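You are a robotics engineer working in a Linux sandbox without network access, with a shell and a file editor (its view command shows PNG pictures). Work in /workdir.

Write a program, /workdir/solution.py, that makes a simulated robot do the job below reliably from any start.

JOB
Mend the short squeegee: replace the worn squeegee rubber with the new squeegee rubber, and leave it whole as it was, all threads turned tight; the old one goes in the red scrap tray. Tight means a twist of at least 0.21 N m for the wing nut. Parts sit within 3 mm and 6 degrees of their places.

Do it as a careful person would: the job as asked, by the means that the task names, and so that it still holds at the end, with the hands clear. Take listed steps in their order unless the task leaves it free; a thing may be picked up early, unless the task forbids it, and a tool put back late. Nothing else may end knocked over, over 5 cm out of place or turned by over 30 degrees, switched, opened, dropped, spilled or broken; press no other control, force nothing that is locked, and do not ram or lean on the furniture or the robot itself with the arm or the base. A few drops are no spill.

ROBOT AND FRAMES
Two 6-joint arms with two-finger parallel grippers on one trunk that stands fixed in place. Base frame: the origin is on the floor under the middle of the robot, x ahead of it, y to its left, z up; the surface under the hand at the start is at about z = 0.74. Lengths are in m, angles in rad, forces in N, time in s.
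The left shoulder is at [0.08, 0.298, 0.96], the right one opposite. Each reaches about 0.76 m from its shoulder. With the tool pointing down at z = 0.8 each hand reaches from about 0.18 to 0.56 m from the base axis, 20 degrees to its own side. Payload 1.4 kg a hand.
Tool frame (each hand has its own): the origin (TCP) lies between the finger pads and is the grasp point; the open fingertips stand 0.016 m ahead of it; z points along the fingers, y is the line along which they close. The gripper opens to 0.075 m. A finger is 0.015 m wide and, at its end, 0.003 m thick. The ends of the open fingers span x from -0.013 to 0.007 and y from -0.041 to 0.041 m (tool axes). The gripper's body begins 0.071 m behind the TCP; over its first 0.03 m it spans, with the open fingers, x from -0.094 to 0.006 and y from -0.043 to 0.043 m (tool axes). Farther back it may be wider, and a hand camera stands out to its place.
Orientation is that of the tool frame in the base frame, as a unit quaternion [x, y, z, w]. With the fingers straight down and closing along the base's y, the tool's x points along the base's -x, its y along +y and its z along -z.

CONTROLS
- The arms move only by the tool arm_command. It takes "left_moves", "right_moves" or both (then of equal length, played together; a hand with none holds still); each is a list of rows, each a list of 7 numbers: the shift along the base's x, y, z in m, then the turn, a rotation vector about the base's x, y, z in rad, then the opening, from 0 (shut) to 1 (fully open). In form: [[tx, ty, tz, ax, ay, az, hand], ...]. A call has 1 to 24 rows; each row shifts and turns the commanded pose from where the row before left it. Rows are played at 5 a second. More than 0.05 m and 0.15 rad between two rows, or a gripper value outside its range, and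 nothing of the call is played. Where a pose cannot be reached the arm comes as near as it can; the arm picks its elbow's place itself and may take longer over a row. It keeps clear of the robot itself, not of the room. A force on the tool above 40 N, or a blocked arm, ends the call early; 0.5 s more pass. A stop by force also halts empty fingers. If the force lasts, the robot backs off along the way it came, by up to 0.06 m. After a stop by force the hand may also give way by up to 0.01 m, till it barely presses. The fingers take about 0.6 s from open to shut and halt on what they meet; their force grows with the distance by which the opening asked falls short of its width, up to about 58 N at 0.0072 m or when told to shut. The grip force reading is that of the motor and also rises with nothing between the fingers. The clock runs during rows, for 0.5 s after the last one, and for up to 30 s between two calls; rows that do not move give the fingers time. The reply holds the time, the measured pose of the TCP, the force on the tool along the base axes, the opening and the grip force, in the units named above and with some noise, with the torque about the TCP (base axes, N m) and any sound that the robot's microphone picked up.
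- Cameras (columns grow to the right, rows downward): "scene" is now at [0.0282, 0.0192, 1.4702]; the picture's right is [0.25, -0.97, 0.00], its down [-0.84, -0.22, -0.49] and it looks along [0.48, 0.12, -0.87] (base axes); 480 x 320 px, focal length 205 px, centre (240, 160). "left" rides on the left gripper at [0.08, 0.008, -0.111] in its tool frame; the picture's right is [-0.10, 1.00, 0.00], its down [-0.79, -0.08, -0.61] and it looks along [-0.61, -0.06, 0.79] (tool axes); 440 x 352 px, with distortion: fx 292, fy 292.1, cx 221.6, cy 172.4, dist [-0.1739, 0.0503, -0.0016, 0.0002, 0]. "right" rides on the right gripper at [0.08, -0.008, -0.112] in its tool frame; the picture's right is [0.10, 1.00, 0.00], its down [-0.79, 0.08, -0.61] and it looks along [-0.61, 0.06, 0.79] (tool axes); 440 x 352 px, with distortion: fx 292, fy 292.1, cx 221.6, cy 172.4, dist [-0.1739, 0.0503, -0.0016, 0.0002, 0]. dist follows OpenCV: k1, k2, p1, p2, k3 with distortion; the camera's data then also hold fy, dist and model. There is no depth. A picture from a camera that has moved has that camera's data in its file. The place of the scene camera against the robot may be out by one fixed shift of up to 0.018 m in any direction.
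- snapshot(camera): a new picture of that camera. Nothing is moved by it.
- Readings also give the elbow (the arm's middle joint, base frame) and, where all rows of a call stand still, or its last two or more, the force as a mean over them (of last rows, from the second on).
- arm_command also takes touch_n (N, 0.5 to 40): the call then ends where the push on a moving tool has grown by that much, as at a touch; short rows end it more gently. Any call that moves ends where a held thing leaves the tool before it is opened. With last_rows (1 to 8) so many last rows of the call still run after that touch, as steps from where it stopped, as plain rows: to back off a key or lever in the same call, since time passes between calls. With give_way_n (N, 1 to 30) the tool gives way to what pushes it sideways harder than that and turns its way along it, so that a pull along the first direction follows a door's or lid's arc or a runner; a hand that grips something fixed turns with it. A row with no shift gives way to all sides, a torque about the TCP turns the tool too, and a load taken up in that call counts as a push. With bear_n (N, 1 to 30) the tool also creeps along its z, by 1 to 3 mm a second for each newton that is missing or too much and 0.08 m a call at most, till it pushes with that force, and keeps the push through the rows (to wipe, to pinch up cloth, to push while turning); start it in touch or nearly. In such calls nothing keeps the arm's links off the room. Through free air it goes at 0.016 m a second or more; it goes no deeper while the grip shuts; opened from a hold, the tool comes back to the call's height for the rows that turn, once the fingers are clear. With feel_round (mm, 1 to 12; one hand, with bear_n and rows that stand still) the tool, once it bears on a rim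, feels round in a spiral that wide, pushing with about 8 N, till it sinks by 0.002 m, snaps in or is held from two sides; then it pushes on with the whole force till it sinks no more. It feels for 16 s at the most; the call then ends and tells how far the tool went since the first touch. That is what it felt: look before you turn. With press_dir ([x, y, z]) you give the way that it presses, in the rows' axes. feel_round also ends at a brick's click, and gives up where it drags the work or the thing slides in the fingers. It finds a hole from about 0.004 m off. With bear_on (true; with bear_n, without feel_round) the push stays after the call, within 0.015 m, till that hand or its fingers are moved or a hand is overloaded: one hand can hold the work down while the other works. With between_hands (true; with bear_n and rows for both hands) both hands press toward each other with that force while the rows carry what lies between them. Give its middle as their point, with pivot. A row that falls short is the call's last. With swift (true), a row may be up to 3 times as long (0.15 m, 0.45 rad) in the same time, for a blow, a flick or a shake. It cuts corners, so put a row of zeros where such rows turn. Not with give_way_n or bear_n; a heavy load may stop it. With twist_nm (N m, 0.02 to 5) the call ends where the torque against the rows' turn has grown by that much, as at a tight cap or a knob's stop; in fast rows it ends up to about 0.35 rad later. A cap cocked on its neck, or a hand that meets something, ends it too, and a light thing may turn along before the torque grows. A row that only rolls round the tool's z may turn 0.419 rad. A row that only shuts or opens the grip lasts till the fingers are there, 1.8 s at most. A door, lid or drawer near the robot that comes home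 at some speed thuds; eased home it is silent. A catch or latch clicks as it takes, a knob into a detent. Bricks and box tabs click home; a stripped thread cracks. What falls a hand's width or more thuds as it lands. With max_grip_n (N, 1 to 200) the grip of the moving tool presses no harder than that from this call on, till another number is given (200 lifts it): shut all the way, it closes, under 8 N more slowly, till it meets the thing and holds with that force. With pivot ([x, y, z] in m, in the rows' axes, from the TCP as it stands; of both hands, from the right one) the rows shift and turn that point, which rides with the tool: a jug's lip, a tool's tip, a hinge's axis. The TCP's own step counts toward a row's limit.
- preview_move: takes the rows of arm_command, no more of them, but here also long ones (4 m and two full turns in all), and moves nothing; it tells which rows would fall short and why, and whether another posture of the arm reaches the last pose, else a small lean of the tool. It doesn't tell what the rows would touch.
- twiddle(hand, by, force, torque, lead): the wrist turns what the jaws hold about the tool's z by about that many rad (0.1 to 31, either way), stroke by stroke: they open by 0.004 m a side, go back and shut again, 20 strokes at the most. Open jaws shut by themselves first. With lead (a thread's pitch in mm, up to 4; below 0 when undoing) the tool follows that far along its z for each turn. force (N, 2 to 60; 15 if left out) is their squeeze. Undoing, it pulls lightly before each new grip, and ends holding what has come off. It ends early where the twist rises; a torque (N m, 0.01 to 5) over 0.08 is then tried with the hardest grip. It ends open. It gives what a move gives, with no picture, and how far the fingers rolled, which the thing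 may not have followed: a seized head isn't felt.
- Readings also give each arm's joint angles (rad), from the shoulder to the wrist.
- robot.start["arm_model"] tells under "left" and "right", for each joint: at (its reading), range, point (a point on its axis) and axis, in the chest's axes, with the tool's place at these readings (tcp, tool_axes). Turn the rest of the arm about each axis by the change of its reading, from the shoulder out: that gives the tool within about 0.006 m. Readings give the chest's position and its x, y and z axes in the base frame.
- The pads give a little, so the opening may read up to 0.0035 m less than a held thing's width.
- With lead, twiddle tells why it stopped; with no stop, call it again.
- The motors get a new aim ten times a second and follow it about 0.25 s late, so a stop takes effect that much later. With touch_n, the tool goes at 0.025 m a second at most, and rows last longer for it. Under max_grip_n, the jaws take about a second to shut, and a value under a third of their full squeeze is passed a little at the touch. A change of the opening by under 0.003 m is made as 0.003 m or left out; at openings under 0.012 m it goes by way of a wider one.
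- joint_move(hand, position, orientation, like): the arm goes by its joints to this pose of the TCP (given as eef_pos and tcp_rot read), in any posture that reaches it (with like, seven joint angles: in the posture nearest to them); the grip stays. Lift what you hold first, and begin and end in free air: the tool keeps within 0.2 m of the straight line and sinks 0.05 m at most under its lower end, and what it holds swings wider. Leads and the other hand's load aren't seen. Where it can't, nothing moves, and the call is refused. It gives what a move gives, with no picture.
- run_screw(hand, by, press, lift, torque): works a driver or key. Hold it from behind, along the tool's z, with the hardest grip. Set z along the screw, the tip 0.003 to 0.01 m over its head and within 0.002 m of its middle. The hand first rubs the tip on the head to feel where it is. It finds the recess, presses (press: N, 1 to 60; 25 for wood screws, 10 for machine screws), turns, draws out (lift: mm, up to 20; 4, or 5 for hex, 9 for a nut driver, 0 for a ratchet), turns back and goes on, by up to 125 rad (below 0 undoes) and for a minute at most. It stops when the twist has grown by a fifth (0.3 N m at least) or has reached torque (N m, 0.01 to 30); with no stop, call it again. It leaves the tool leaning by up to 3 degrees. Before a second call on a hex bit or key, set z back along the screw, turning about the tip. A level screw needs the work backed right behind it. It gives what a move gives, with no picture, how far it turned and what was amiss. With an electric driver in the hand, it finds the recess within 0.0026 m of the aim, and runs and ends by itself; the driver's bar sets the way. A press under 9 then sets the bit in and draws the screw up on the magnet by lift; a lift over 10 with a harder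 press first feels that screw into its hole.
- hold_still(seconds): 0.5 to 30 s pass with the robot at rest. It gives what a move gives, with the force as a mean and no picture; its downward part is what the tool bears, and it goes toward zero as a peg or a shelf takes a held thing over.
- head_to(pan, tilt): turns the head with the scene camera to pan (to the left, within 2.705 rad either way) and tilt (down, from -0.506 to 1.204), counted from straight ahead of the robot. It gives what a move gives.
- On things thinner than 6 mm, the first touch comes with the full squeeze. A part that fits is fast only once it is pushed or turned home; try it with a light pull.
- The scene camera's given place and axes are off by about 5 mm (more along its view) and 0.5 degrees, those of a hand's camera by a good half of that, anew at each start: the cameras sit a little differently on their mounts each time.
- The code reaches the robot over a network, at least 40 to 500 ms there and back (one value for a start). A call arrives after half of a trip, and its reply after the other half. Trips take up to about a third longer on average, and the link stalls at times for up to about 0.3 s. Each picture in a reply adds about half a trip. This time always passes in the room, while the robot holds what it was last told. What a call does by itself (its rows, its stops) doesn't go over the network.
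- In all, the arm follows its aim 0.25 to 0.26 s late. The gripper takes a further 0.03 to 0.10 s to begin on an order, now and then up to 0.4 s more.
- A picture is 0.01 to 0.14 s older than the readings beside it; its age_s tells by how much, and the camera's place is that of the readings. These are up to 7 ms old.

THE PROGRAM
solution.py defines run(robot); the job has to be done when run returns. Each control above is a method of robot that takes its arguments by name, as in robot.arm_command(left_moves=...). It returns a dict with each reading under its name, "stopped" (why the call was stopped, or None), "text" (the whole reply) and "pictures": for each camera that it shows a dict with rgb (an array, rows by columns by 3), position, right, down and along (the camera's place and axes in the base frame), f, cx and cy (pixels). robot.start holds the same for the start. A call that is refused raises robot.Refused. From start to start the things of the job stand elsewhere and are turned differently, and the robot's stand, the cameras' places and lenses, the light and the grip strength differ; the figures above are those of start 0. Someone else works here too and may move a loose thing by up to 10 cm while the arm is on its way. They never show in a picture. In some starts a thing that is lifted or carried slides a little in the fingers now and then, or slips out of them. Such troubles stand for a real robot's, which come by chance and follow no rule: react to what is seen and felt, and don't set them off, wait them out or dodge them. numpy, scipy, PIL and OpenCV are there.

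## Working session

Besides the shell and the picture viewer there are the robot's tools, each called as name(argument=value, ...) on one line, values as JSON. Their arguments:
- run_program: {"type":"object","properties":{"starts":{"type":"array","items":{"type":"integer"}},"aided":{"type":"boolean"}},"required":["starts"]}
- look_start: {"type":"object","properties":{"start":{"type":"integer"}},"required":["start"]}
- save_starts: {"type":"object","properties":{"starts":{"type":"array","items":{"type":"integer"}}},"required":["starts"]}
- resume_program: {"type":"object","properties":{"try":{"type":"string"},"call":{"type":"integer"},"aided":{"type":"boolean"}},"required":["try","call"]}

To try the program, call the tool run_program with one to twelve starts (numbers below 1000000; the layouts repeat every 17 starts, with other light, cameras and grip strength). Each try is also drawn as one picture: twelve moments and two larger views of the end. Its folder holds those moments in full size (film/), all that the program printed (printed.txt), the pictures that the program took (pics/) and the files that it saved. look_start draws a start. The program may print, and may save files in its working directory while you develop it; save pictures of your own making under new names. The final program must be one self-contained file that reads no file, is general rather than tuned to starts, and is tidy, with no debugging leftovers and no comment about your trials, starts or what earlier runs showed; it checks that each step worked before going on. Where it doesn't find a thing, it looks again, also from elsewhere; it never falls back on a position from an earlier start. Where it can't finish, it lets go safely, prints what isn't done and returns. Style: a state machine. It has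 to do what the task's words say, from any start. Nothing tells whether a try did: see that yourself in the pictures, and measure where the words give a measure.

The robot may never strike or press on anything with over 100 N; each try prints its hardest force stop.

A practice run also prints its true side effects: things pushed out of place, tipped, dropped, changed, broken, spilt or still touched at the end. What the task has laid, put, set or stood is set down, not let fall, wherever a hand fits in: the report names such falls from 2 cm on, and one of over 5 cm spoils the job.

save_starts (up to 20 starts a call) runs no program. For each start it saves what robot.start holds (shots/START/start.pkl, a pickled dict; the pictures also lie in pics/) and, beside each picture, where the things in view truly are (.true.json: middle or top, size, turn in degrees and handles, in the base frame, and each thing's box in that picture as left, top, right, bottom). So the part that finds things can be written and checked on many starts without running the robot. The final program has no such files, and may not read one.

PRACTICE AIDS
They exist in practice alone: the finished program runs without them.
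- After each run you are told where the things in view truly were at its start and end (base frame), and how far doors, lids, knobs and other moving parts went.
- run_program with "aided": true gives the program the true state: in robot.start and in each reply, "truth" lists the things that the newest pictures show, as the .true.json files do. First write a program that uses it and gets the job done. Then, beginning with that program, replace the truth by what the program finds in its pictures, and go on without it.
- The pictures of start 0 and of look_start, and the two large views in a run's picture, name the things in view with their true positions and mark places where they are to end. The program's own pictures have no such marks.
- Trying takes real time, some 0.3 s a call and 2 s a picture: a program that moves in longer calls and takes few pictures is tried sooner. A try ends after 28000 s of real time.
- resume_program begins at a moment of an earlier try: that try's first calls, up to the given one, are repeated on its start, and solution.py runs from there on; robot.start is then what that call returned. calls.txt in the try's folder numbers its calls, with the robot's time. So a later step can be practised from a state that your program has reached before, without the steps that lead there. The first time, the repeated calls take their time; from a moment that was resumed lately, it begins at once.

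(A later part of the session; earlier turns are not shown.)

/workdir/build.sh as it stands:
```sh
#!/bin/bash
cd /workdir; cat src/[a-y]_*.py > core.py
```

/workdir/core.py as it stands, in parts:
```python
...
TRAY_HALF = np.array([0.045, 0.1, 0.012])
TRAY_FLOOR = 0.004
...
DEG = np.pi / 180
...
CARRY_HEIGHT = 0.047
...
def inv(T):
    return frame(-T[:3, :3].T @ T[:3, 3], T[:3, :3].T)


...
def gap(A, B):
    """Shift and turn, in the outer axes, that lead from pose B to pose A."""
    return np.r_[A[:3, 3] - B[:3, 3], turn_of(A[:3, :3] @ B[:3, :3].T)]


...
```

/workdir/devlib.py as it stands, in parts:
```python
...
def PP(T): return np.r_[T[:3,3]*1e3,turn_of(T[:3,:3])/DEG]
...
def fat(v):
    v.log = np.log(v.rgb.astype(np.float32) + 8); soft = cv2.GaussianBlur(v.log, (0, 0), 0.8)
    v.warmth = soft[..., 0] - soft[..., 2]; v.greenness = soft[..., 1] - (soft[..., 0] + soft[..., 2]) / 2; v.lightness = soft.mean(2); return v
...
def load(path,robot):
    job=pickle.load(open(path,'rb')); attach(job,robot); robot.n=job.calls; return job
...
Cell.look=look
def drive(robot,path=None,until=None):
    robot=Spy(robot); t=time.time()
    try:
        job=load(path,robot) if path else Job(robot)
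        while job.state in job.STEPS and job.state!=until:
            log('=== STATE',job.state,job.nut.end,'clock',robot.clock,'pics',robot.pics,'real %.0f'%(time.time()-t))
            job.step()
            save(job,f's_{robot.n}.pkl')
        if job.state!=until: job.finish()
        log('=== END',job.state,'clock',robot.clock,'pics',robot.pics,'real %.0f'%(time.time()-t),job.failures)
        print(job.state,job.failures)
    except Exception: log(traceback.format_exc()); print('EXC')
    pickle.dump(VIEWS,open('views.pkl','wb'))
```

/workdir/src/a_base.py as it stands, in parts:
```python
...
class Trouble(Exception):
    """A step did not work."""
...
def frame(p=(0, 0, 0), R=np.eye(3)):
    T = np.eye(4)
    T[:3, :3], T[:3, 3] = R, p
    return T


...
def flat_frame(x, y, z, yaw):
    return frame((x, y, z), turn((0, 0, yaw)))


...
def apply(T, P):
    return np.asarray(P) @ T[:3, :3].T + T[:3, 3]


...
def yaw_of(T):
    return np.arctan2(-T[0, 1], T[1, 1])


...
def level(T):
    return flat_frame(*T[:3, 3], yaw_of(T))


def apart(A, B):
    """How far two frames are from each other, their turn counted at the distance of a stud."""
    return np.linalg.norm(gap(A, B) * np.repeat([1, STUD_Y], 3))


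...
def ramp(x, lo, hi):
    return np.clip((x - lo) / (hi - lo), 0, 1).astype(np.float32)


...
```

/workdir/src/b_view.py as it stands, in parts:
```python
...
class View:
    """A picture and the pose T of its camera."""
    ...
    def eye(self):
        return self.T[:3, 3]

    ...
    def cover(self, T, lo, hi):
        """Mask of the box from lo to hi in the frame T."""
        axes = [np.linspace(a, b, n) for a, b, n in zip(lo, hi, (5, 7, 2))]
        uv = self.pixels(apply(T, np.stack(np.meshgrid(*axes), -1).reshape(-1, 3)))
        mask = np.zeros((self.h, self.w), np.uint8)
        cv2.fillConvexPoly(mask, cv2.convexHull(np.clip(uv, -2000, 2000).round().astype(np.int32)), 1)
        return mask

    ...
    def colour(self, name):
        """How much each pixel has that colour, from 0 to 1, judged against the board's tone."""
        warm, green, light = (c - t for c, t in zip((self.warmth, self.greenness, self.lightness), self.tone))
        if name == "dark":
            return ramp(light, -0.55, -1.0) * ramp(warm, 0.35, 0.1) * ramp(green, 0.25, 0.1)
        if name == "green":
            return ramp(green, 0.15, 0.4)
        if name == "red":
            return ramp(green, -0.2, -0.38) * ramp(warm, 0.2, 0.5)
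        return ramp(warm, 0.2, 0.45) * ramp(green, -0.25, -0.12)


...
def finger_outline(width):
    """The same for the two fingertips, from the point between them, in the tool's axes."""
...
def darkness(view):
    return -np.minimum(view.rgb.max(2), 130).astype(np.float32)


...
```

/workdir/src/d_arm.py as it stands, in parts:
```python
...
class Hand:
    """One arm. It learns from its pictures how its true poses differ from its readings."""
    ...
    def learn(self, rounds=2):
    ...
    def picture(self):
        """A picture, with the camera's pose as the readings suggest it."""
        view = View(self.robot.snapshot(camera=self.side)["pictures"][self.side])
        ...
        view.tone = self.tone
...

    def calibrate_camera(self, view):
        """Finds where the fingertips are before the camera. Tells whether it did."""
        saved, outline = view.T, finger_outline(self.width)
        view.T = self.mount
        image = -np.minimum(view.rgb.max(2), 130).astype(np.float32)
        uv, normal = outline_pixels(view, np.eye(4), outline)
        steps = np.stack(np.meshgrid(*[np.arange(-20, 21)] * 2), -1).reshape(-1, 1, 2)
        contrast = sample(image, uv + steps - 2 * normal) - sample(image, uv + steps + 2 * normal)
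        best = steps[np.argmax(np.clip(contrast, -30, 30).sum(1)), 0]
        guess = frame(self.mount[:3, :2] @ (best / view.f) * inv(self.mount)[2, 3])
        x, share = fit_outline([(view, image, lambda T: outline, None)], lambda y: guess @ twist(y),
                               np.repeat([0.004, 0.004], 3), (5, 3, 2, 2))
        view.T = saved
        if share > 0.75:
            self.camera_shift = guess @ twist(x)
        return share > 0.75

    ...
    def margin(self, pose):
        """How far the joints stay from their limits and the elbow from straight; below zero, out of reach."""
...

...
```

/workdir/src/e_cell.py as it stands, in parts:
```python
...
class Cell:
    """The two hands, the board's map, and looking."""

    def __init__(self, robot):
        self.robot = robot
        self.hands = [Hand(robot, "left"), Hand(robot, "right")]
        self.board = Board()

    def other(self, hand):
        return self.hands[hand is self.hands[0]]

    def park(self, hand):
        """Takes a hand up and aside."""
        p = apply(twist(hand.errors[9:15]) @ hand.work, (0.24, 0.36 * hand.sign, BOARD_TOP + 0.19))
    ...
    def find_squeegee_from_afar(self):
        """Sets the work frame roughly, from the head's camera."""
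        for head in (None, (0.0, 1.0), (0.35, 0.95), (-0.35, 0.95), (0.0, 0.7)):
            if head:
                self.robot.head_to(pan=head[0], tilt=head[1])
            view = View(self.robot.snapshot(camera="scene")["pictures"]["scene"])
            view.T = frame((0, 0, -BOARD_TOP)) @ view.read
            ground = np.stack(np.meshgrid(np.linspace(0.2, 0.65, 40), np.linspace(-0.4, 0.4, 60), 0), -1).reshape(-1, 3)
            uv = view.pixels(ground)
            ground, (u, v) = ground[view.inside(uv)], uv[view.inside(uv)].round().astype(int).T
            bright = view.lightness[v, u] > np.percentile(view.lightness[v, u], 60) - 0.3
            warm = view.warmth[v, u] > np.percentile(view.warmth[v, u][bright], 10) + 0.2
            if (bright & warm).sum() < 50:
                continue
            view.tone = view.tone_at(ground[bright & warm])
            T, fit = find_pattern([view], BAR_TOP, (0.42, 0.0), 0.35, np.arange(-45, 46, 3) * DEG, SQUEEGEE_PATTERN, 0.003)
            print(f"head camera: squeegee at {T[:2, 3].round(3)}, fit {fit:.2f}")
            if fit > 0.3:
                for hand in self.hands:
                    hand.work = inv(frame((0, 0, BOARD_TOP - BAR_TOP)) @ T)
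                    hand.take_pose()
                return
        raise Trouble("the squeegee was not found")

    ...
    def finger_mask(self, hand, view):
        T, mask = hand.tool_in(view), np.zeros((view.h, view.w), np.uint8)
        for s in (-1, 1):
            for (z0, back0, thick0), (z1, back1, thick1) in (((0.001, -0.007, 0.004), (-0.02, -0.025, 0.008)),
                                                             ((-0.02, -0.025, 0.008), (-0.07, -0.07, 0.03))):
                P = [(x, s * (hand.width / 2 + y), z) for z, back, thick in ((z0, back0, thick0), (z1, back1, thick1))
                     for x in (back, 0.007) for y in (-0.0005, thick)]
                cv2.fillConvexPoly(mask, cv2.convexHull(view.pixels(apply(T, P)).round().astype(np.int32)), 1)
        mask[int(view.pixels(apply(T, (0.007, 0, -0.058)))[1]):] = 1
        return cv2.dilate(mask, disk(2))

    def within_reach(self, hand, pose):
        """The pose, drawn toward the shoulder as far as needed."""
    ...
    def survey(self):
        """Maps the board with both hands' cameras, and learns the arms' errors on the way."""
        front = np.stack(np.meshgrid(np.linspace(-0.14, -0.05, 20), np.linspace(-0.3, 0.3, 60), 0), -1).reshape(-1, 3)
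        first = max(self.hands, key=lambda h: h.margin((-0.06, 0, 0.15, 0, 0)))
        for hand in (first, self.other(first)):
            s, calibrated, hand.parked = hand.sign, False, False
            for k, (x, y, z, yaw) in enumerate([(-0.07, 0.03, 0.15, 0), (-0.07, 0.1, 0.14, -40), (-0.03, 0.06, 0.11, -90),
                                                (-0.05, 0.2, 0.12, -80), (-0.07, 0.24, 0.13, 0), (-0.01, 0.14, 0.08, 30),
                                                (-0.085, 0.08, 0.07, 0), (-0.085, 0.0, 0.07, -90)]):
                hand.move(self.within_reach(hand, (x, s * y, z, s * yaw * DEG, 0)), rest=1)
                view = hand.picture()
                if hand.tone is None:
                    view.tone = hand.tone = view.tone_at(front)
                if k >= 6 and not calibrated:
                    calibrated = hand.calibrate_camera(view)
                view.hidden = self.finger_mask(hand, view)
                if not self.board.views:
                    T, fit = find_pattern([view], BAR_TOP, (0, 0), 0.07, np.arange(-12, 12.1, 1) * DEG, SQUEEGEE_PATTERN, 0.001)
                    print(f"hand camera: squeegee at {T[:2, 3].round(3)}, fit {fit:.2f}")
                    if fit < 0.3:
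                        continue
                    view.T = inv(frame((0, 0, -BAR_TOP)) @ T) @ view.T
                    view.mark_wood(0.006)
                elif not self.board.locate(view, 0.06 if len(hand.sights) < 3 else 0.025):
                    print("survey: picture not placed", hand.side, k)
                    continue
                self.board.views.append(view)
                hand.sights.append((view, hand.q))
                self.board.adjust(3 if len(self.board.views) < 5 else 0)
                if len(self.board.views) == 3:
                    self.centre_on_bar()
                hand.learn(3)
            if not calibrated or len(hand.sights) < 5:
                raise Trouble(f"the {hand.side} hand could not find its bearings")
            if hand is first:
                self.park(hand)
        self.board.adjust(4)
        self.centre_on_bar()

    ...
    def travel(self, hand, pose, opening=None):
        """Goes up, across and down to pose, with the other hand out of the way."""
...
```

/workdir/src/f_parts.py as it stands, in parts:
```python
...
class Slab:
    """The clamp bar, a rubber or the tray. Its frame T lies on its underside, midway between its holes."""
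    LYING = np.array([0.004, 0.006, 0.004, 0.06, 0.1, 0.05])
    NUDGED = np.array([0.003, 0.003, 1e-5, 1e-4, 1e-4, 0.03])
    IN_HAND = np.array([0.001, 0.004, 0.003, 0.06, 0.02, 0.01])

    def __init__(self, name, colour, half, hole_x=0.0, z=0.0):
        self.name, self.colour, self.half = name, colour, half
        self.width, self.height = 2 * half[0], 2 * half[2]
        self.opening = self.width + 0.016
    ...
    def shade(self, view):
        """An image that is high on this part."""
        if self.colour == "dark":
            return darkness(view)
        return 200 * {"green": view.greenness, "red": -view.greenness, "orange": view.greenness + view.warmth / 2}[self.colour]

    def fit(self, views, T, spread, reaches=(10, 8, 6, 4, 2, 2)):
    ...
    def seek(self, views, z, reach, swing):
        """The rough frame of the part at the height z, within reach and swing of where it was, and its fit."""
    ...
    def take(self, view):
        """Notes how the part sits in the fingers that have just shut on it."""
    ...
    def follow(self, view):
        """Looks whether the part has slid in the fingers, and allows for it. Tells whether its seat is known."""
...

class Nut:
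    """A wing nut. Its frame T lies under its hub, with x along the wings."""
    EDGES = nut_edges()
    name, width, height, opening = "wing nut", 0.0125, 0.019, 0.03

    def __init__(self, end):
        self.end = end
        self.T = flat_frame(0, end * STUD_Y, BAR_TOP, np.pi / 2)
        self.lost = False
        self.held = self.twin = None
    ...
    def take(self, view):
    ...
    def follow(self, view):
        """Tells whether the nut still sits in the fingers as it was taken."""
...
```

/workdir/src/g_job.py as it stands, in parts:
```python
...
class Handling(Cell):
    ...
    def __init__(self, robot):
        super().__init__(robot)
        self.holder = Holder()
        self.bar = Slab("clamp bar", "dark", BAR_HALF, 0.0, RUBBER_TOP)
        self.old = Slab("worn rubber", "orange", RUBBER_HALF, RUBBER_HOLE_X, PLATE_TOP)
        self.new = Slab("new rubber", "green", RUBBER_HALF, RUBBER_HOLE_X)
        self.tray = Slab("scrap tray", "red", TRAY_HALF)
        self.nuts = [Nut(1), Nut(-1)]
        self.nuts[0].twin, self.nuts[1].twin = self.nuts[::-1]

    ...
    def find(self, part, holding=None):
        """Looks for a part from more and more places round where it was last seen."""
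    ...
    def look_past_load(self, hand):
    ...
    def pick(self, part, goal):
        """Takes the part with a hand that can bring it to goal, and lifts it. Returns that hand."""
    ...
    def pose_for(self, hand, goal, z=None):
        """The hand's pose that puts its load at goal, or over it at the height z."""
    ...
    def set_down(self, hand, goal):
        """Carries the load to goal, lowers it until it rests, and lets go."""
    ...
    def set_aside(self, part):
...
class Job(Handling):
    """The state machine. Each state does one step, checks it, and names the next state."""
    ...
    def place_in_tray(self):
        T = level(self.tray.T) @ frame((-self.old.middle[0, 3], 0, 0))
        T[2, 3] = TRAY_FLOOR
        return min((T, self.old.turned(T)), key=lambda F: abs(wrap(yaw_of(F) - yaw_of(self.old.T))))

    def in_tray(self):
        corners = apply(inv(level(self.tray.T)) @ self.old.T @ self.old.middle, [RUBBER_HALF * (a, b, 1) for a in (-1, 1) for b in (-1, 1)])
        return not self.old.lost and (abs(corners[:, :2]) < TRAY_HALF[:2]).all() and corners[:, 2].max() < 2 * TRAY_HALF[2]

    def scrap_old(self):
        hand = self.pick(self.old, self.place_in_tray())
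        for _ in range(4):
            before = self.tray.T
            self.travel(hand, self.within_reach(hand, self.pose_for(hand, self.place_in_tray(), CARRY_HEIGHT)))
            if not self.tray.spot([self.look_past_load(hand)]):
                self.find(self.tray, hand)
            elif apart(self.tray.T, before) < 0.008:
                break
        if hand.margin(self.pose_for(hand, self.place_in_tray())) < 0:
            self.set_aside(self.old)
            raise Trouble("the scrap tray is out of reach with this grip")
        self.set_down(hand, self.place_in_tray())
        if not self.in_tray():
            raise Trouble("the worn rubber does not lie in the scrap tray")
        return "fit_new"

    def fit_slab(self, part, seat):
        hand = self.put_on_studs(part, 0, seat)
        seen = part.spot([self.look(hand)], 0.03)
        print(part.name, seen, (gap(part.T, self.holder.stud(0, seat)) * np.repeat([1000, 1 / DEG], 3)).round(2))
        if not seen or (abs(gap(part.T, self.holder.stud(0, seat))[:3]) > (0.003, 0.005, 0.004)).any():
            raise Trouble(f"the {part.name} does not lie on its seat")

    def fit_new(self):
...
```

View /workdir/my/m1.png

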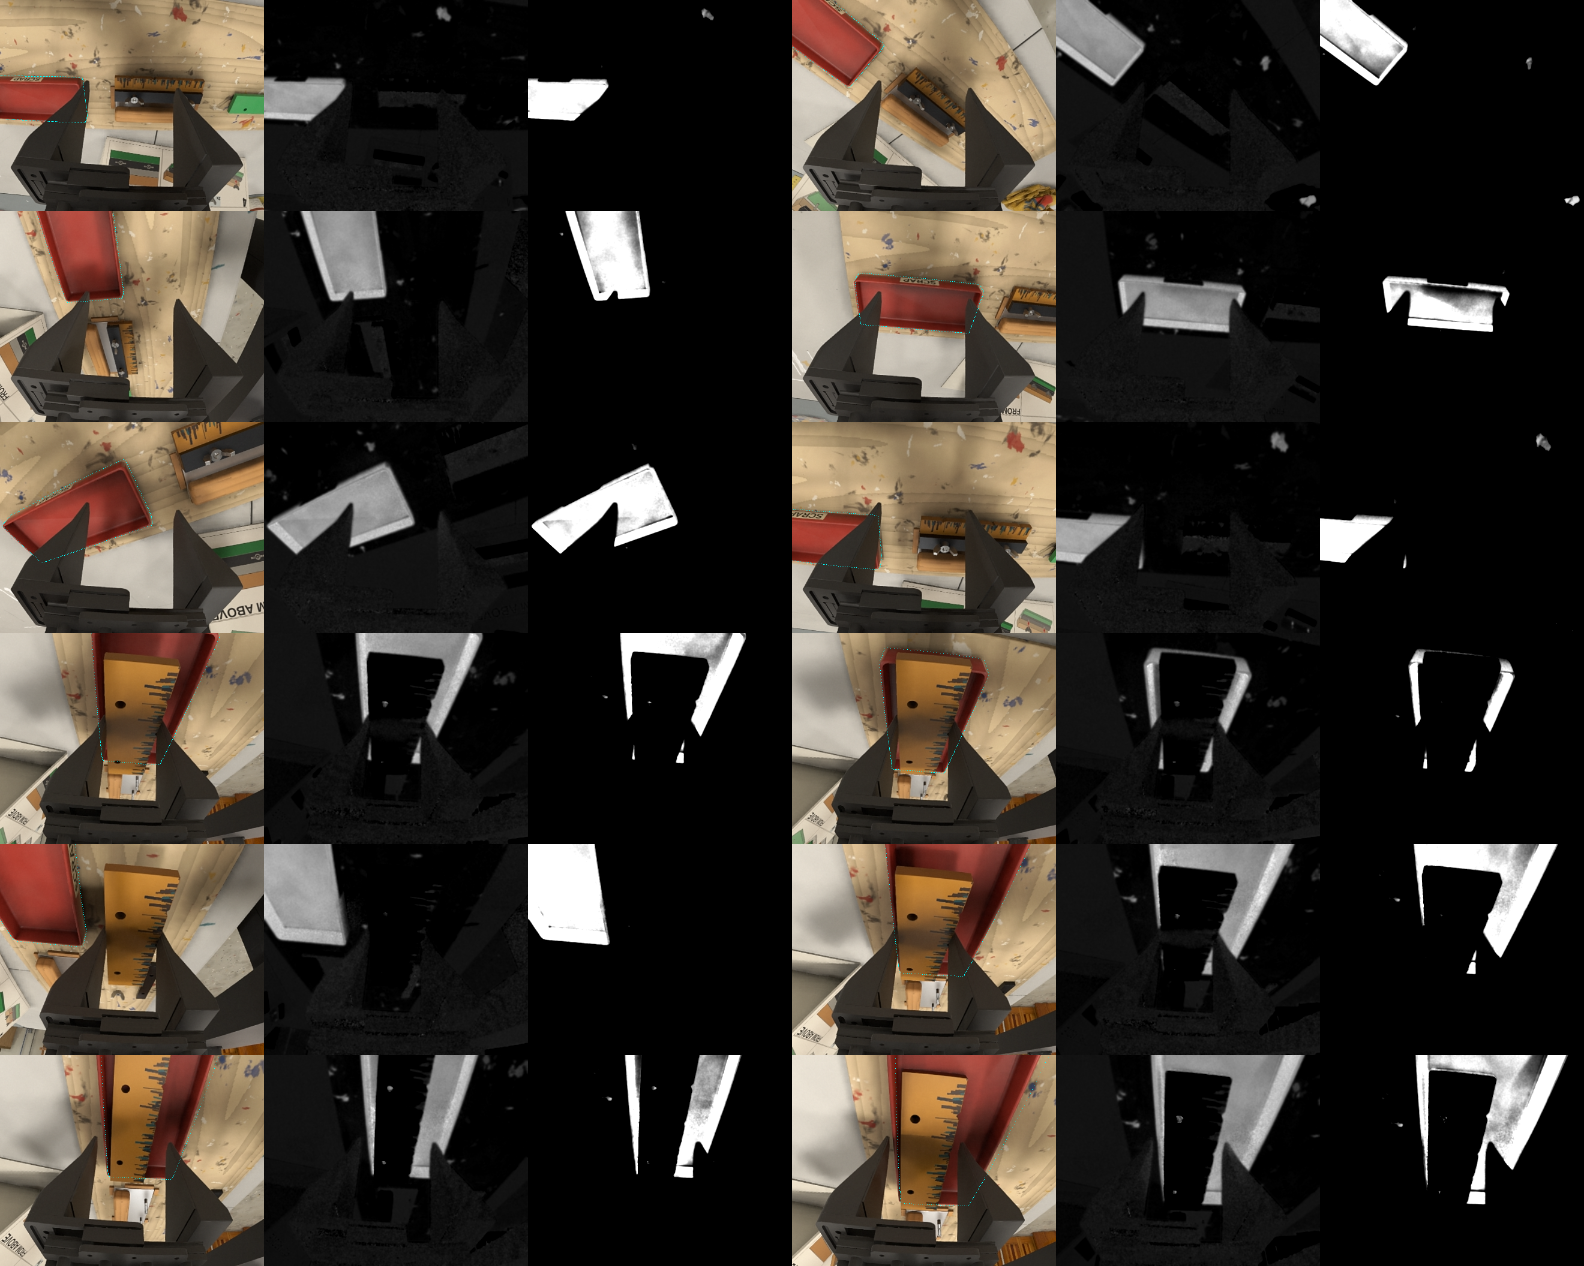

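```bash
cd /workdir && python - <<'E'
import re
def sub(f,a,b,n=1):
    s=open(f).read(); assert s.count(a)>=1,(f,a); open(f,'w').write(s.replace(a,b) if n==0 else s.replace(a,b,n))
sub('src/b_view.py','return ramp(green, -0.2, -0.38) * ramp(warm, 0.2, 0.5)','return ramp(green, -0.14, -0.26)')
sub('src/e_cell.py','(0.007, 0, -0.058)','(0.007, 0, -0.075)')
sub('src/f_parts.py','''"""The clamp bar, a rubber or the tray. Its frame''','''"""The clamp bar or a rubber. Its frame''')
sub('src/f_parts.py','''        return 200 * {"green": view.greenness, "red": -view.greenness, "orange": view.greenness + view.warmth / 2}[self.colour]
''','''        return 200 * (view.greenness + (view.warmth / 2 if self.colour == "orange" else 0))
''')
sub('src/f_parts.py','''class Nut:
''','''class Tray(Slab):
    """The scrap tray. It stands level, and is told by its red silhouette."""

    def __init__(self):
        super().__init__("scrap tray", "red", TRAY_HALF)

    def fit(self, views, T):
        """The frame near T at which the silhouette fits best, and how well it does in the worst picture."""
        seen = [(1 - v.hidden) * (1 - v.colour("orange")) for v in views]
        red = [v.colour("red") * s for v, s in zip(views, seen)]

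        def totals(images, F, margin=0.0):
            grow = self.half + (margin, margin, 0)
            return np.array([image[v.cover(F @ self.middle, -grow, grow) > 0].sum() for v, image in zip(views, images)])

        votes, moves = [2 * r - s for r, s in zip(red, seen)], np.vstack([np.zeros(3), np.eye(3), -np.eye(3)]) * (1, 1, 10)
        for step in (0.016, 0.008, 0.004, 0.002, 0.001):
            for _ in range(12):
                frames = [T @ flat_frame(x, y, 0, yaw) for x, y, yaw in moves * step]
                best = np.argmax([totals(votes, F).sum() - 3000 * step * (k > 0) for k, F in enumerate(frames)])
                T = frames[best]
                if best == 0:
                    break
        shared, whole = totals(red, T), totals(seen, T) + totals(red, T, 0.03) - totals(red, T)
        return T, min((shared / np.maximum(whole, 1))[whole > 3000], default=0.0)

    def spot(self, views, reach=0.14):
        T, fit = self.fit(views, self.T)
        if self.lost or fit < 0.8:
            T, fit = self.fit(views, self.seek(views, 0.0, reach, np.pi / 2)[0])
        if fit > 0.75:
            self.T, self.lost = T, False
        return fit > 0.75

    def holds(self, slab):
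        corners = apply(inv(self.T) @ slab.T @ slab.middle, [slab.half * (a, b, 1) for a in (-1, 1) for b in (-1, 1)])
        return not slab.lost and (abs(corners[:, :2]) < self.half[:2]).all() and corners[:, 2].max() < self.height


class Nut:
''')
sub('src/g_job.py','Slab("scrap tray", "red", TRAY_HALF)','Tray()')
E
./build.sh; cat > t_tray.py <<'E'
import os; os.chdir('/workdir/my')
import sys; sys.path.insert(0,'/workdir')
from devlib import *
job=pickle.load(open('/workdir/runs/016_start0/s_43.pkl','rb'))
j2=pickle.load(open('/workdir/runs/016_start0/s_292.pkl','rb'))
V=pickle.load(open('/workdir/runs/016_start0/views.pkl','rb'))
t=Tray(); t.lost=True; t0=time.time(); print(t.spot(job.board.views,0.36),PP(t.T),time.time()-t0, t.fit(job.board.views,t.T)[1])
W={n:fat(v) for n,s,side,v in V if n>292}
h=j2.hands[1]
for n,v in W.items():
    h.width=0.044 if 303<=n<398 else 0.061
    h.camera_shift=inv(v.T@inv(h.mount))@v.tool
    v.hidden=j2.finger_mask(h,v)
old=j2.old; old.spot([W[301]]); print(PP(old.T)); old.take(W[303]); print(PP(old.T),PP(old.held),PP(old.seen))
for n,v in W.items():
    if 303<n<398:
        old.follow(v); print(n,'follow',PP(inv(v.tool@old.seen)@old.fit([v],v.tool@old.seen,old.IN_HAND)[0]),end=' ')
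        v.hidden=v.hidden|old.cover(v)
    if n>303:
        t=Tray(); t.T=flat_frame(0.0,-0.2,0,0.1); t0=time.time(); ok=t.spot([v]); print(n,ok,PP(t.T),'%.2f %.2f'%(t.fit([v],t.T)[1],time.time()-t0))
t=Tray(); t.T=flat_frame(0.0,-0.2,0,0.1); print(t.spot([W[328],W[332]]),PP(t.T))
E
python t_tray.py
```

```text
True [  23.   -242.16    0.      0.      0.      1.15] 1.2005114555358887 0.85910255
[-1.29 -0.67  5.96  0.08 -1.08  0.02]
[-0.26 -0.26  6.    0.   -0.    0.06] [ -16.48  -11.5     7.6   118.52 -117.65  -17.15] [ -16.57  -11.53    7.51  118.8  -118.24  -18.19]
312 follow [ 0.   -0.02 -0.03 -0.02  0.28 -0.01] 312 True [  19.39 -244.24    0.      0.      0.      1.15] 0.96 0.02
316 follow [-0.3  -0.07  0.58  0.09 -0.66  0.16] 316 True [  19.11 -230.24    0.      0.      0.      1.15] 0.96 0.02
320 follow [ 0.01 -0.01  0.01  0.   -0.02  0.01] 320 True [  19.91 -200.16    0.      0.      0.     -0.  ] 0.96 0.02
324 follow [-0.04  0.1  -0.16  0.03  0.46 -0.01] 324 True [  13.85 -236.38    0.      0.      0.      4.58] 0.81 0.03
328 follow [ 0.21  0.99 -0.3  -0.17 -0.78  0.35] 328 True [  27.95 -242.38    0.      0.      0.      2.86] 0.98 0.02
332 follow [ 0.01  0.01  0.02 -0.   -0.09  0.  ] 332 True [  19.45 -211.28    0.      0.      0.      0.57] 0.97 0.02
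336 follow [-0.06  0.13 -0.12  0.01 -0.02  0.02] 336 True [  19.   -222.27    0.      0.      0.      1.72] 0.96 0.02
340 follow [-0.1   0.14 -0.2  -0.04 -0.05 -0.07] 340 True [  19.76 -200.21    0.      0.      0.     -0.  ] 0.95 0.02
344 follow [-0.02  0.04 -0.04  0.02  0.02  0.02] 344 True [  13.85 -236.38    0.      0.      0.      4.58] 0.84 0.03
348 follow [-0.05  0.1  -0.13  0.01  0.1   0.05] 348 True [  27.63 -243.29    0.      0.      0.      0.57] 0.97 0.03
352 follow [-0.01  0.03 -0.02  0.01 -0.03 -0.01] 352 True [  19.64 -220.28    0.      0.      0.      0.57] 0.97 0.02
356 follow [ 0.02 -0.15  0.16 -0.02 -0.15 -0.01] 356 True [  20.64 -207.28    0.      0.      0.     -0.  ] 0.98 0.02
360 follow [ 0.11 -0.65  0.56 -0.37  0.11  0.15] 360 True [  19.55 -196.18    0.      0.      0.      1.15] 0.94 0.02
364 follow [ 0.95 -0.08  0.96  0.38 -0.33 -0.38] 364 True [  12.98 -236.39    0.      0.      0.      5.16] 0.83 0.03
368 follow [ 0.15  0.48 -0.54  0.05  0.62  0.44] 368 True [  28.59 -242.23    0.      0.      0.      2.29] 0.97 0.03
372 follow [-0.06 -0.06  0.07 -0.09 -0.03  0.04] 372 True [  19.76 -226.28    0.      0.      0.      0.57] 0.97 0.02
376 follow [ 0.18 -0.73  0.7  -0.33  0.07  0.16] 376 True [  15.68 -194.41    0.      0.      0.      3.44] 0.93 0.02
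380 follow [ 0.09 -0.56  0.45 -0.38  0.17  0.16] 380 True [  20.47 -202.13    0.      0.      0.     -0.  ] 0.94 0.02
384 follow [ 0.04  0.04 -0.04  0.01 -0.02 -0.05] 384 True [  16.99 -238.09    0.      0.      0.      2.29] 0.85 0.02
388 follow [-0.03  0.03 -0.05  0.01  0.19  0.04] 388 True [  28.63 -243.23    0.      0.      0.      3.44] 0.97 0.03
392 follow [ 0.05 -0.19  0.1  -0.06  0.09  0.01] 392 True [  19.62 -220.28    0.      0.      0.      0.57] 0.97 0.02
398 True [  20.74 -241.16    0.      0.      0.      2.86] 0.86 0.02
403 True [  22.65 -243.04    0.      0.      0.      1.15] 0.84 0.02
405 True [  22.72 -241.07    0.      0.      0.      0.57] 0.86 0.03
407 True [  21.23 -238.12    0.      0.      0.      2.86] 0.85 0.02
409 True [  18.59 -216.45    0.      0.      0.      6.44] 0.77 0.07
413 True [  23.67 -243.94    0.      0.      0.      0.57] 0.84 0.02
415 True [  23.37 -243.98    0.      0.      0.      1.72] 0.85 0.03
417 True [  22.39 -240.05    0.      0.      0.      2.29] 0.85 0.02
421 True [  23.67 -243.94    0.      0.      0.      1.15] 0.87 0.02
423 True [  22.6  -243.04    0.      0.      0.      1.72] 0.88 0.02
425 True [  22.55 -244.05    0.      0.      0.      2.29] 0.88 0.02
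427 True [  22.47 -240.05    0.      0.      0.      1.72] 0.89 0.03
429 True [  18.42 -221.18    0.      0.      0.      6.86] 0.79 0.08
433 True [  23.59 -242.93    0.      0.      0.      1.72] 0.84 0.02
437 True [  23.31 -241.98    0.      0.      0.      1.72] 0.86 0.02
439 True [  22.47 -242.05    0.      0.      0.      2.29] 0.88 0.02
443 True [  23.3  -241.94    0.      0.      0.      1.72] 0.85 0.02
445 True [  23.53 -244.01    0.      0.      0.      1.15] 0.89 0.03
447 True [  22.27 -239.06    0.      0.      0.      2.29] 0.88 0.02
449 True [  22.71 -246.02    0.      0.      0.      2.29] 0.88 0.03
456 True [  21.65 -243.14    0.      0.      0.      1.15] 0.85 0.02
458 True [  20.71 -244.16    0.      0.      0.      2.29] 0.85 0.02
460 True [  21.91 -242.09    0.      0.      0.      0.57] 0.88 0.02
467 True [  22.63 -243.12    0.      0.      0.     -0.  ] 0.85 0.02
469 True [  20.63 -242.16    0.      0.      0.      2.29] 0.86 0.02
471 True [  20.71 -242.16    0.      0.      0.      2.29] 0.87 0.02
478 True [  20.63 -242.16    0.      0.      0.      1.15] 0.86 0.02
480 True [  20.63 -242.16    0.      0.      0.      1.15] 0.87 0.02
482 True [  20.55 -238.16    0.      0.      0.      1.15] 0.88 0.02
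489 True [  20.63 -242.16    0.      0.      0.     -0.  ] 0.86 0.02
491 True [  20.63 -242.16    0.      0.      0.      0.57] 0.87 0.02
493 True [  20.67 -244.16    0.      0.      0.      0.57] 0.88 0.02
True [  22.15 -244.13    0.      0.      0.     -2.29]
```

```bash
cd /workdir && python - <<'E'
s=open('src/f_parts.py').read()
a=s.index('    def fit(self, views, T):\n'); b=s.index('    def spot(self, views, reach=0.14):\n        T, fit = self.fit(views, self.T)')
s=s[:a]+'''    def fit(self, views, T):
        """The frame near T whose box holds all the red, with only red within its rim; and the fit in the worst picture."""
        seen = [(1 - v.hidden) * (1 - v.colour("orange")) for v in views]
        red = [v.colour("red") * s for v, s in zip(views, seen)]
        other = [s - r for s, r in zip(seen, red)]

        def totals(images, F, foot=0.0, margin=0.0):
            x, y = self.half[:2] + margin
            return np.array([image[v.cover(F, (-x, -y, foot), (x, y, self.height)) > 0].sum() for v, image in zip(views, images)])

        moves = np.stack(np.meshgrid(*[(0, 1, -1)] * 3), -1).reshape(-1, 3)
        for step in (0.016, 0.008, 0.004, 0.002, 0.001):
            for _ in range(12):
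                frames = [T @ flat_frame(x, y, 0, 10 * yaw) for x, y, yaw in moves * step]
                gain = np.array([(totals(red, F) - totals(other, F, self.height)).sum() for F in frames])
                best = np.argmax(gain - 3000 * step * abs(moves).sum(1))
                T = frames[best]
                if best == 0:
                    break
        whole = totals(red, T, margin=0.03) + totals(other, T, self.height)
        return T, min((totals(red, T) / np.maximum(whole, 1))[whole > 3000], default=0.0)

'''+s[b:]
open('src/f_parts.py','w').write(s)
E
./build.sh; python t_tray.py | sed 's/follow \[[^]]*\]//' | cut -c1-100
```

```text
True [  19.01 -241.02    0.      0.      0.      0.  ] 3.5814778804779053 0.97940385
[-1.29 -0.67  5.96  0.08 -1.08  0.02]
[-0.26 -0.26  6.    0.   -0.    0.06] [ -16.48  -11.5     7.6   118.52 -117.65  -17.15] [ -16.57  -1
312  312 True [  20.59 -276.04    0.      0.      0.     -0.  ] 0.96 0.16
316  316 True [  20.15 -251.15    0.      0.      0.     -0.  ] 0.97 0.12
320  320 True [  19.44 -191.02    0.      0.      0.      1.15] 0.96 0.11
324  324 True [  20.32 -240.74    0.      0.      0.      0.  ] 0.90 0.13
328  328 True [  22.63 -243.12    0.      0.      0.      2.86] 0.99 0.12
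332  332 True [  21.14 -208.97    0.      0.      0.     -0.57] 0.97 0.13
336  336 True [  20.24 -218.16    0.      0.      0.     -0.  ] 0.97 0.11
340  340 True [  20.2  -202.24    0.      0.      0.      0.57] 0.95 0.13
344  344 True [  21.32 -239.66    0.      0.      0.     -0.57] 0.94 0.13
348  348 True [  20.67 -244.16    0.      0.      0.      1.15] 0.99 0.11
352  352 True [  20.91 -244.16    0.      0.      0.     -0.  ] 0.98 0.15
356  356 True [  20.76 -196.97    0.      0.      0.     -0.  ] 0.98 0.12
360  360 True [  20.45 -191.01    0.      0.      0.     -0.  ] 0.95 0.12
364  364 True [  20.32 -240.66    0.      0.      0.      0.  ] 0.94 0.12
368  368 True [  19.65 -243.18    0.      0.      0.      1.15] 0.99 0.12
372  372 True [  21.08 -213.97    0.      0.      0.     -0.57] 0.98 0.13
376  376 True [  20.08 -213.95    0.      0.      0.     -0.  ] 0.97 0.13
380  380 True [  20.42 -211.18    0.      0.      0.      0.57] 0.94 0.14
384  384 True [  21.64 -242.69    0.      0.      0.     -1.15] 0.94 0.12
388  388 True [  19.65 -243.18    0.      0.      0.      1.15] 0.99 0.12
392  392 True [  20.44 -243.98    0.      0.      0.     -0.57] 0.97 0.16
398 True [  23.05 -239.01    0.      0.      0.      0.57] 0.87 0.16
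403 True [  23.27 -242.01    0.      0.      0.      1.15] 0.84 0.13
405 True [  23.17 -241.01    0.      0.      0.      1.15] 0.86 0.15
407 True [  23.33 -243.      0.      0.      0.      1.15] 0.87 0.15
409 True [  25.68 -223.24    0.      0.      0.     -2.16] 0.78 0.22
413 True [  23.23 -244.      0.      0.      0.      1.15] 0.84 0.14
415 True [  23.27 -241.8     0.      0.      0.      1.15] 0.85 0.15
417 True [  23.29 -242.79    0.      0.      0.      1.72] 0.86 0.15
421 True [  23.18 -243.79    0.      0.      0.      1.15] 0.87 0.14
423 True [  23.54 -244.93    0.      0.      0.      1.15] 0.89 0.14
425 True [  23.47 -242.93    0.      0.      0.      1.15] 0.89 0.14
427 True [  23.57 -239.91    0.      0.      0.      1.15] 0.90 0.17
429 True [  19.34 -225.61    0.      0.      0.      1.14] 0.79 0.25
433 True [  23.27 -240.8     0.      0.      0.      1.72] 0.84 0.12
437 True [  23.25 -239.8     0.      0.      0.      1.72] 0.86 0.14
439 True [  23.82 -243.91    0.      0.      0.      1.72] 0.89 0.14
443 True [  23.29 -241.8     0.      0.      0.      1.72] 0.85 0.13
445 True [  23.39 -246.8     0.      0.      0.      1.72] 0.89 0.14
447 True [  23.34 -236.93    0.      0.      0.      1.15] 0.89 0.15
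449 True [  23.55 -240.96    0.      0.      0.      1.15] 0.88 0.16
456 True [  21.59 -241.12    0.      0.      0.      0.57] 0.85 0.13
458 True [  21.71 -244.12    0.      0.      0.      0.57] 0.86 0.16
460 True [  21.31 -244.12    0.      0.      0.      1.15] 0.88 0.14
467 True [  22.32 -244.1     0.      0.      0.      0.57] 0.86 0.13
469 True [  22.21 -239.11    0.      0.      0.      0.57] 0.87 0.14
471 True [  21.6  -245.12    0.      0.      0.      1.15] 0.88 0.15
478 True [  20.63 -242.16    0.      0.      0.      1.15] 0.86 0.11
480 True [  20.63 -242.16    0.      0.      0.      1.15] 0.87 0.11
482 True [  20.72 -240.99    0.      0.      0.      1.15] 0.88 0.17
489 True [  20.63 -242.16    0.      0.      0.     -0.  ] 0.86 0.12
491 True [  19.67 -242.12    0.      0.      0.      1.15] 0.87 0.17
493 True [  19.87 -241.13    0.      0.      0.      1.15] 0.88 0.19
True [  20.75 -243.19    0.      0.      0.     -0.  ]
```

```bash
cd /workdir && python - <<'E'
def sub(f,a,b):
    s=open(f).read(); assert s.count(a)==1,(f,a,s.count(a)); open(f,'w').write(s.replace(a,b))
sub('src/d_arm.py','''    def calibrate_camera(self, view):
        """Finds where the fingertips are before the camera. Tells whether it did."""
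        saved, outline = view.T, finger_outline(self.width)
        view.T = self.mount
        image = -np.minimum(view.rgb.max(2), 130).astype(np.float32)
''','''    def calibrate_camera(self, views):
        """Finds where the fingertips are before the camera: they alone stay dark in all pictures. Tells whether it did."""
        view, image = views[-1], np.percentile([darkness(v) for v in views], 30, axis=0).astype(np.float32)
        saved, outline = view.T, finger_outline(self.width)
        view.T = self.mount
''')
sub('src/e_cell.py','''            s, calibrated, hand.parked = hand.sign, False, False
            for k, (x, y, z, yaw) in enumerate([(-0.07, 0.03, 0.15, 0), (-0.07, 0.1, 0.14, -40), (-0.03, 0.06, 0.11, -90),
                                                (-0.05, 0.2, 0.12, -80), (-0.07, 0.24, 0.13, 0), (-0.01, 0.14, 0.08, 30),
                                                (-0.085, 0.08, 0.07, 0), (-0.085, 0.0, 0.07, -90)]):
''','''            s, hand.parked = hand.sign, False
            for x, y, z, yaw in self.SURVEY:
''')
sub('src/e_cell.py','''                if k >= 6 and not calibrated:
                    calibrated = hand.calibrate_camera(view)
''','')
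sub('src/e_cell.py','''print("survey: picture not placed", hand.side, k)''','''print("survey: picture not placed", hand.side, x, y)''')
sub('src/e_cell.py','''            if not calibrated or len(hand.sights) < 5:
                raise Trouble(f"the {hand.side} hand could not find its bearings")
''','''            if len(hand.sights) < 5 or not hand.calibrate_camera([view for view, _ in hand.sights]):
                raise Trouble(f"the {hand.side} hand could not find its bearings")
            hand.learn(3)
''')
sub('src/e_cell.py','''    """The two hands, the board's map, and looking."""
''','''    """The two hands, the board's map, and looking."""
    # The left hand's poses for mapping the board: x, y, z and yaw in degrees. The right hand's are mirrored.
    SURVEY = [(-0.07, 0.03, 0.15, 0), (-0.07, 0.1, 0.14, -40), (-0.03, 0.06, 0.11, -90), (-0.05, 0.2, 0.12, -80),
              (-0.07, 0.24, 0.13, 0), (-0.01, 0.14, 0.08, 30), (-0.085, 0.08, 0.07, 0), (-0.085, 0.0, 0.07, -90)]
''')
sub('src/e_cell.py','''            if head:
                self.robot.head_to''','''            if head:
                for hand in self.hands:
                    if not hand.parked:
                        self.park(hand)
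                self.robot.head_to''')
sub('src/e_cell.py','''            if fit > 0.3:
                for hand''','''            if fit > 0.45:
                for hand''')
E
./build.sh; cat > t_cal.py <<'E'
import os; os.chdir('/workdir/my')
import sys,json; sys.path.insert(0,'/workdir')
from devlib import *
from PIL import Image
def pic(f):
    d=json.load(open(f[:-4]+'.json')); d['rgb']=np.array(Image.open(f).convert('RGB')); return d
for run,st in (('016_start0',0),('016_start9',9),('015_start0',0)):
    class R: start=pickle.load(open(f'/workdir/shots/{st}/start.pkl','rb'))
    for side in ('left','right'):
        h=Hand(R,side); fs=sorted(glob.glob(f'/workdir/runs/{run}/pics/*_{side}.png'))[1:9]; vs=[View(pic(f)) for f in fs]
        print(run,side,h.calibrate_camera(vs),PP(h.camera_shift))
        for v in vs:
            h.camera_shift=np.eye(4); print('     ',h.calibrate_camera([v]),PP(h.camera_shift))
for st in range(17):
    S=pickle.load(open(f'/workdir/shots/{st}/start.pkl','rb'))
    class R:
        start=S
        def snapshot(s,camera): return S
        def head_to(s,**k): raise Trouble('x')
        def arm_command(s,**k): raise Trouble('x')
    core.print=print
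    try: Cell(R()).find_squeegee_from_afar()
    except Trouble: pass
E
python t_cal.py
```

```text
016_start0 left True [-1.72  0.46 -1.44 -0.07 -0.01  0.11]
      False [0. 0. 0. 0. 0. 0.]
      True [-1.77  0.48 -1.53 -0.15 -0.02  0.14]
      True [-1.73  0.45 -1.32 -0.05  0.01  0.06]
      True [-1.75  0.45 -1.62 -0.12  0.01  0.14]
      True [-1.64  0.44 -1.    0.02 -0.02  0.07]
      True [-1.68  0.41 -1.61  0.05 -0.01  0.06]
      True [-1.69  0.46 -1.54 -0.18  0.01  0.14]
      True [-1.84  0.36 -1.15 -0.07 -0.01  0.07]
016_start0 right True [-3.46  0.12  0.43  0.13  0.03 -0.11]
      False [0. 0. 0. 0. 0. 0.]
      True [-3.51  0.11  0.5   0.14  0.02 -0.11]
      True [-3.42  0.21  0.47  0.01  0.    0.02]
      True [-3.58  0.26  0.48  0.03 -0.01 -0.04]
      True [-3.6   0.05  0.69  0.12  0.01 -0.1 ]
      True [-3.38  0.13  0.39  0.19  0.04 -0.15]
      True [-3.43  0.1   0.4   0.15  0.04 -0.18]
      False [0. 0. 0. 0. 0. 0.]
016_start9 left True [ 0.54  0.6  -4.93  0.06  0.04 -0.08]
      True [ 0.56  0.63 -4.36  0.06 -0.01  0.  ]
      True [ 0.52  0.63 -4.93  0.03  0.04 -0.07]
      True [ 0.54  0.54 -4.86  0.08  0.02 -0.07]
      True [ 0.52  0.61 -4.87  0.06  0.05 -0.1 ]
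      True [ 0.61  0.63 -4.83  0.08  0.02 -0.08]
      True [ 0.6   0.64 -5.13  0.06  0.03 -0.05]
      True [ 0.53  0.61 -4.98 -0.    0.02 -0.09]
      False [0. 0. 0. 0. 0. 0.]
016_start9 right True [ 0.44  2.13 -2.46  0.31  0.   -0.35]
      False [0. 0. 0. 0. 0. 0.]
      True [ 0.46  2.08 -2.47  0.28  0.   -0.31]
      True [ 0.6   2.26 -2.35  0.11 -0.01 -0.15]
      False [0. 0. 0. 0. 0. 0.]
      True [ 0.27  2.02 -2.12  0.29 -0.01 -0.34]
      True [ 0.5   2.18 -2.22  0.32  0.   -0.37]
      False [0. 0. 0. 0. 0. 0.]
      False [0. 0. 0. 0. 0. 0.]
015_start0 left False [0. 0. 0. 0. 0. 0.]
      False [0. 0. 0. 0. 0. 0.]
      False [0. 0. 0. 0. 0. 0.]
      False [0. 0. 0. 0. 0. 0.]
      False [0. 0. 0. 0. 0. 0.]
      False [0. 0. 0. 0. 0. 0.]
      False [0. 0. 0. 0. 0. 0.]
      False [0. 0. 0. 0. 0. 0.]
      False [0. 0. 0. 0. 0. 0.]
015_start0 right False [0. 0. 0. 0. 0. 0.]
      False [0. 0. 0. 0. 0. 0.]
      False [0. 0. 0. 0. 0. 0.]
      False [0. 0. 0. 0. 0. 0.]
      False [0. 0. 0. 0. 0. 0.]
      False [0. 0. 0. 0. 0. 0.]
      False [0. 0. 0. 0. 0. 0.]
      False [0. 0. 0. 0. 0. 0.]
      False [0. 0. 0. 0. 0. 0.]
head camera: squeegee at [0.41 0.09], fit 0.77
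head camera: squeegee at [0.34 0.06], fit 0.72
head camera: squeegee at [0.41 0.1 ], fit 0.66
head camera: squeegee at [0.46 0.01], fit 0.61
head camera: squeegee at [0.35 0.06], fit 0.74
head camera: squeegee at [ 0.45 -0.09], fit 0.66
head camera: squeegee at [0.44 0.05], fit 0.68
head camera: squeegee at [0.45 0.02], fit 0.61
head camera: squeegee at [0.36 0.05], fit 0.75
head camera: squeegee at [0.49 0.07], fit 0.56
head camera: squeegee at [0.45 0.01], fit 0.55
head camera: squeegee at [ 0.46 -0.1 ], fit 0.59
head camera: squeegee at [0.46 0.01], fit 0.71
head camera: squeegee at [0.43 0.01], fit 0.64
head camera: squeegee at [ 0.45 -0.04], fit 0.69
head camera: squeegee at [ 0.46 -0.08], fit 0.72
head camera: squeegee at [ 0.47 -0.04], fit 0.66
```

```bash
cd /workdir && python - <<'E'
def sub(f,a,b):
    s=open(f).read(); assert s.count(a)==1,(f,a,s.count(a)); open(f,'w').write(s.replace(a,b))
s=open('src/g_job.py').read()
a=s.index('    def in_tray(self):'); b=s.index('    def fit_slab(')
s=s[:a]+'''    def scrap_old(self):
        hand = self.pick(self.old, self.place_in_tray())
        for _ in range(4):
            before, views = self.tray.T, []
            for shift in ((-0.07, 0.04, 0), (0, 0, 0)):
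                self.travel(hand, self.within_reach(hand, self.pose_for(hand, frame(shift) @ self.place_in_tray(), CARRY_HEIGHT)))
                views.append(self.look_past_load(hand))
            if not self.tray.spot(views):
                self.find(self.tray, hand)
            elif apart(self.tray.T, before) < 0.01:
                break
        else:
            raise Trouble("the scrap tray was not made out")
        print("tray", (self.tray.T[:3, 3] * 1000).round(1), yaw_of(self.tray.T) / DEG)
        if hand.margin(self.pose_for(hand, self.place_in_tray())) < 0:
            self.set_aside(self.old)
            raise Trouble("the scrap tray is out of reach with this grip")
        self.set_down(hand, self.place_in_tray())
        print("old", self.old.lost, (gap(self.old.T, self.place_in_tray()) * np.repeat([1000, 1 / DEG], 3)).round(2))
        if not self.tray.holds(self.old):
            raise Trouble("the worn rubber does not lie in the scrap tray")
        return "fit_new"

'''+s[b:]
open('src/g_job.py','w').write(s)
sub('src/g_job.py','T = level(self.tray.T) @ frame((-self.old.middle[0, 3], 0, 0))\n        T[2, 3] = TRAY_FLOOR\n','T = self.tray.T @ frame((-self.old.middle[0, 3], 0, TRAY_FLOOR))\n')
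sub('devlib.py','def drive(robot,path=None,until=None):','def drive(robot,path=None,until=None,patch=None):')
sub('devlib.py','else Job(robot)\n','else Job(robot)\n        if patch: patch(job)\n')
E
./build.sh; cat > solution.py <<'E'
import sys; sys.path.insert(0,'/workdir')
from devlib import *
def patch(job):
    job.tray=Tray(); job.tray.T=flat_frame(0.019,-0.241,0,0)
def run(robot): drive(robot,'/workdir/runs/016_start0/s_292.pkl',patch=patch)
E
```

```text
(no output)
```

resume_program(try="016_start0", call=292, aided=true)

```text
start 0: the program ran to its end; ended at 953 s after 402 calls; force stops 0; side effects: none; picture: runs/017_start0/film.png
truly, at the start (base frame, m): new squeegee rubber middle [0.419, 0.345, 0.761], turned -90.0 degrees; clamp bar middle [0.405, 0.11, 0.768], turned -90.0 degrees; wing nut middle [0.405, 0.155, 0.781], turned -90.0 degrees; wing nut middle [0.405, 0.065, 0.781], turned -90.0 degrees; worn squeegee rubber middle [0.393, 0.11, 0.759], turned -90.0 degrees; red scrap tray top [0.425, -0.13, 0.753], turned -90.0 degrees; red scrap tray middle [0.425, -0.13, 0.761], turned -90.0 degrees; squeegee work board middle [0.375, 0.11, 0.748], turned -90.0 degrees; squeegee holder middle [0.429, 0.11, 0.767], turned -90.0 degrees; squeegee leaflet middle [0.679, 0.192, 0.873], turned -103.0 degrees
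truly, at the end (base frame, m): new squeegee rubber middle [0.394, 0.109, 0.759], turned -90.0 degrees; clamp bar middle [0.405, 0.11, 0.768], turned -90.0 degrees; wing nut middle [0.329, 0.169, 0.758], turned -25.0 degrees; wing nut middle [0.33, 0.051, 0.758], turned 137.0 degrees; worn squeegee rubber middle [0.423, -0.136, 0.757], turned -91.0 degrees; red scrap tray top [0.425, -0.13, 0.753], turned -90.0 degrees; squeegee work board middle [0.375, 0.11, 0.748], turned -90.0 degrees; red scrap tray middle [0.425, -0.13, 0.761], turned -90.0 degrees; squeegee holder middle [0.429, 0.109, 0.767], turned -90.0 degrees; printed yellow t-shirt middle [0.441, 0.72, 0.775], its own corners (two of the hem, then the upper outer ends) [[0.522, 0.715, 0.742], [0.446, 0.697, 0.741], [0.425, 0.818, 0.741], [0.502, 0.647, 0.743]], the middle of its top edge [0.349, 0.773, 0.742], 17% lying open
given_up {('fit_nut', -1): 6}
```

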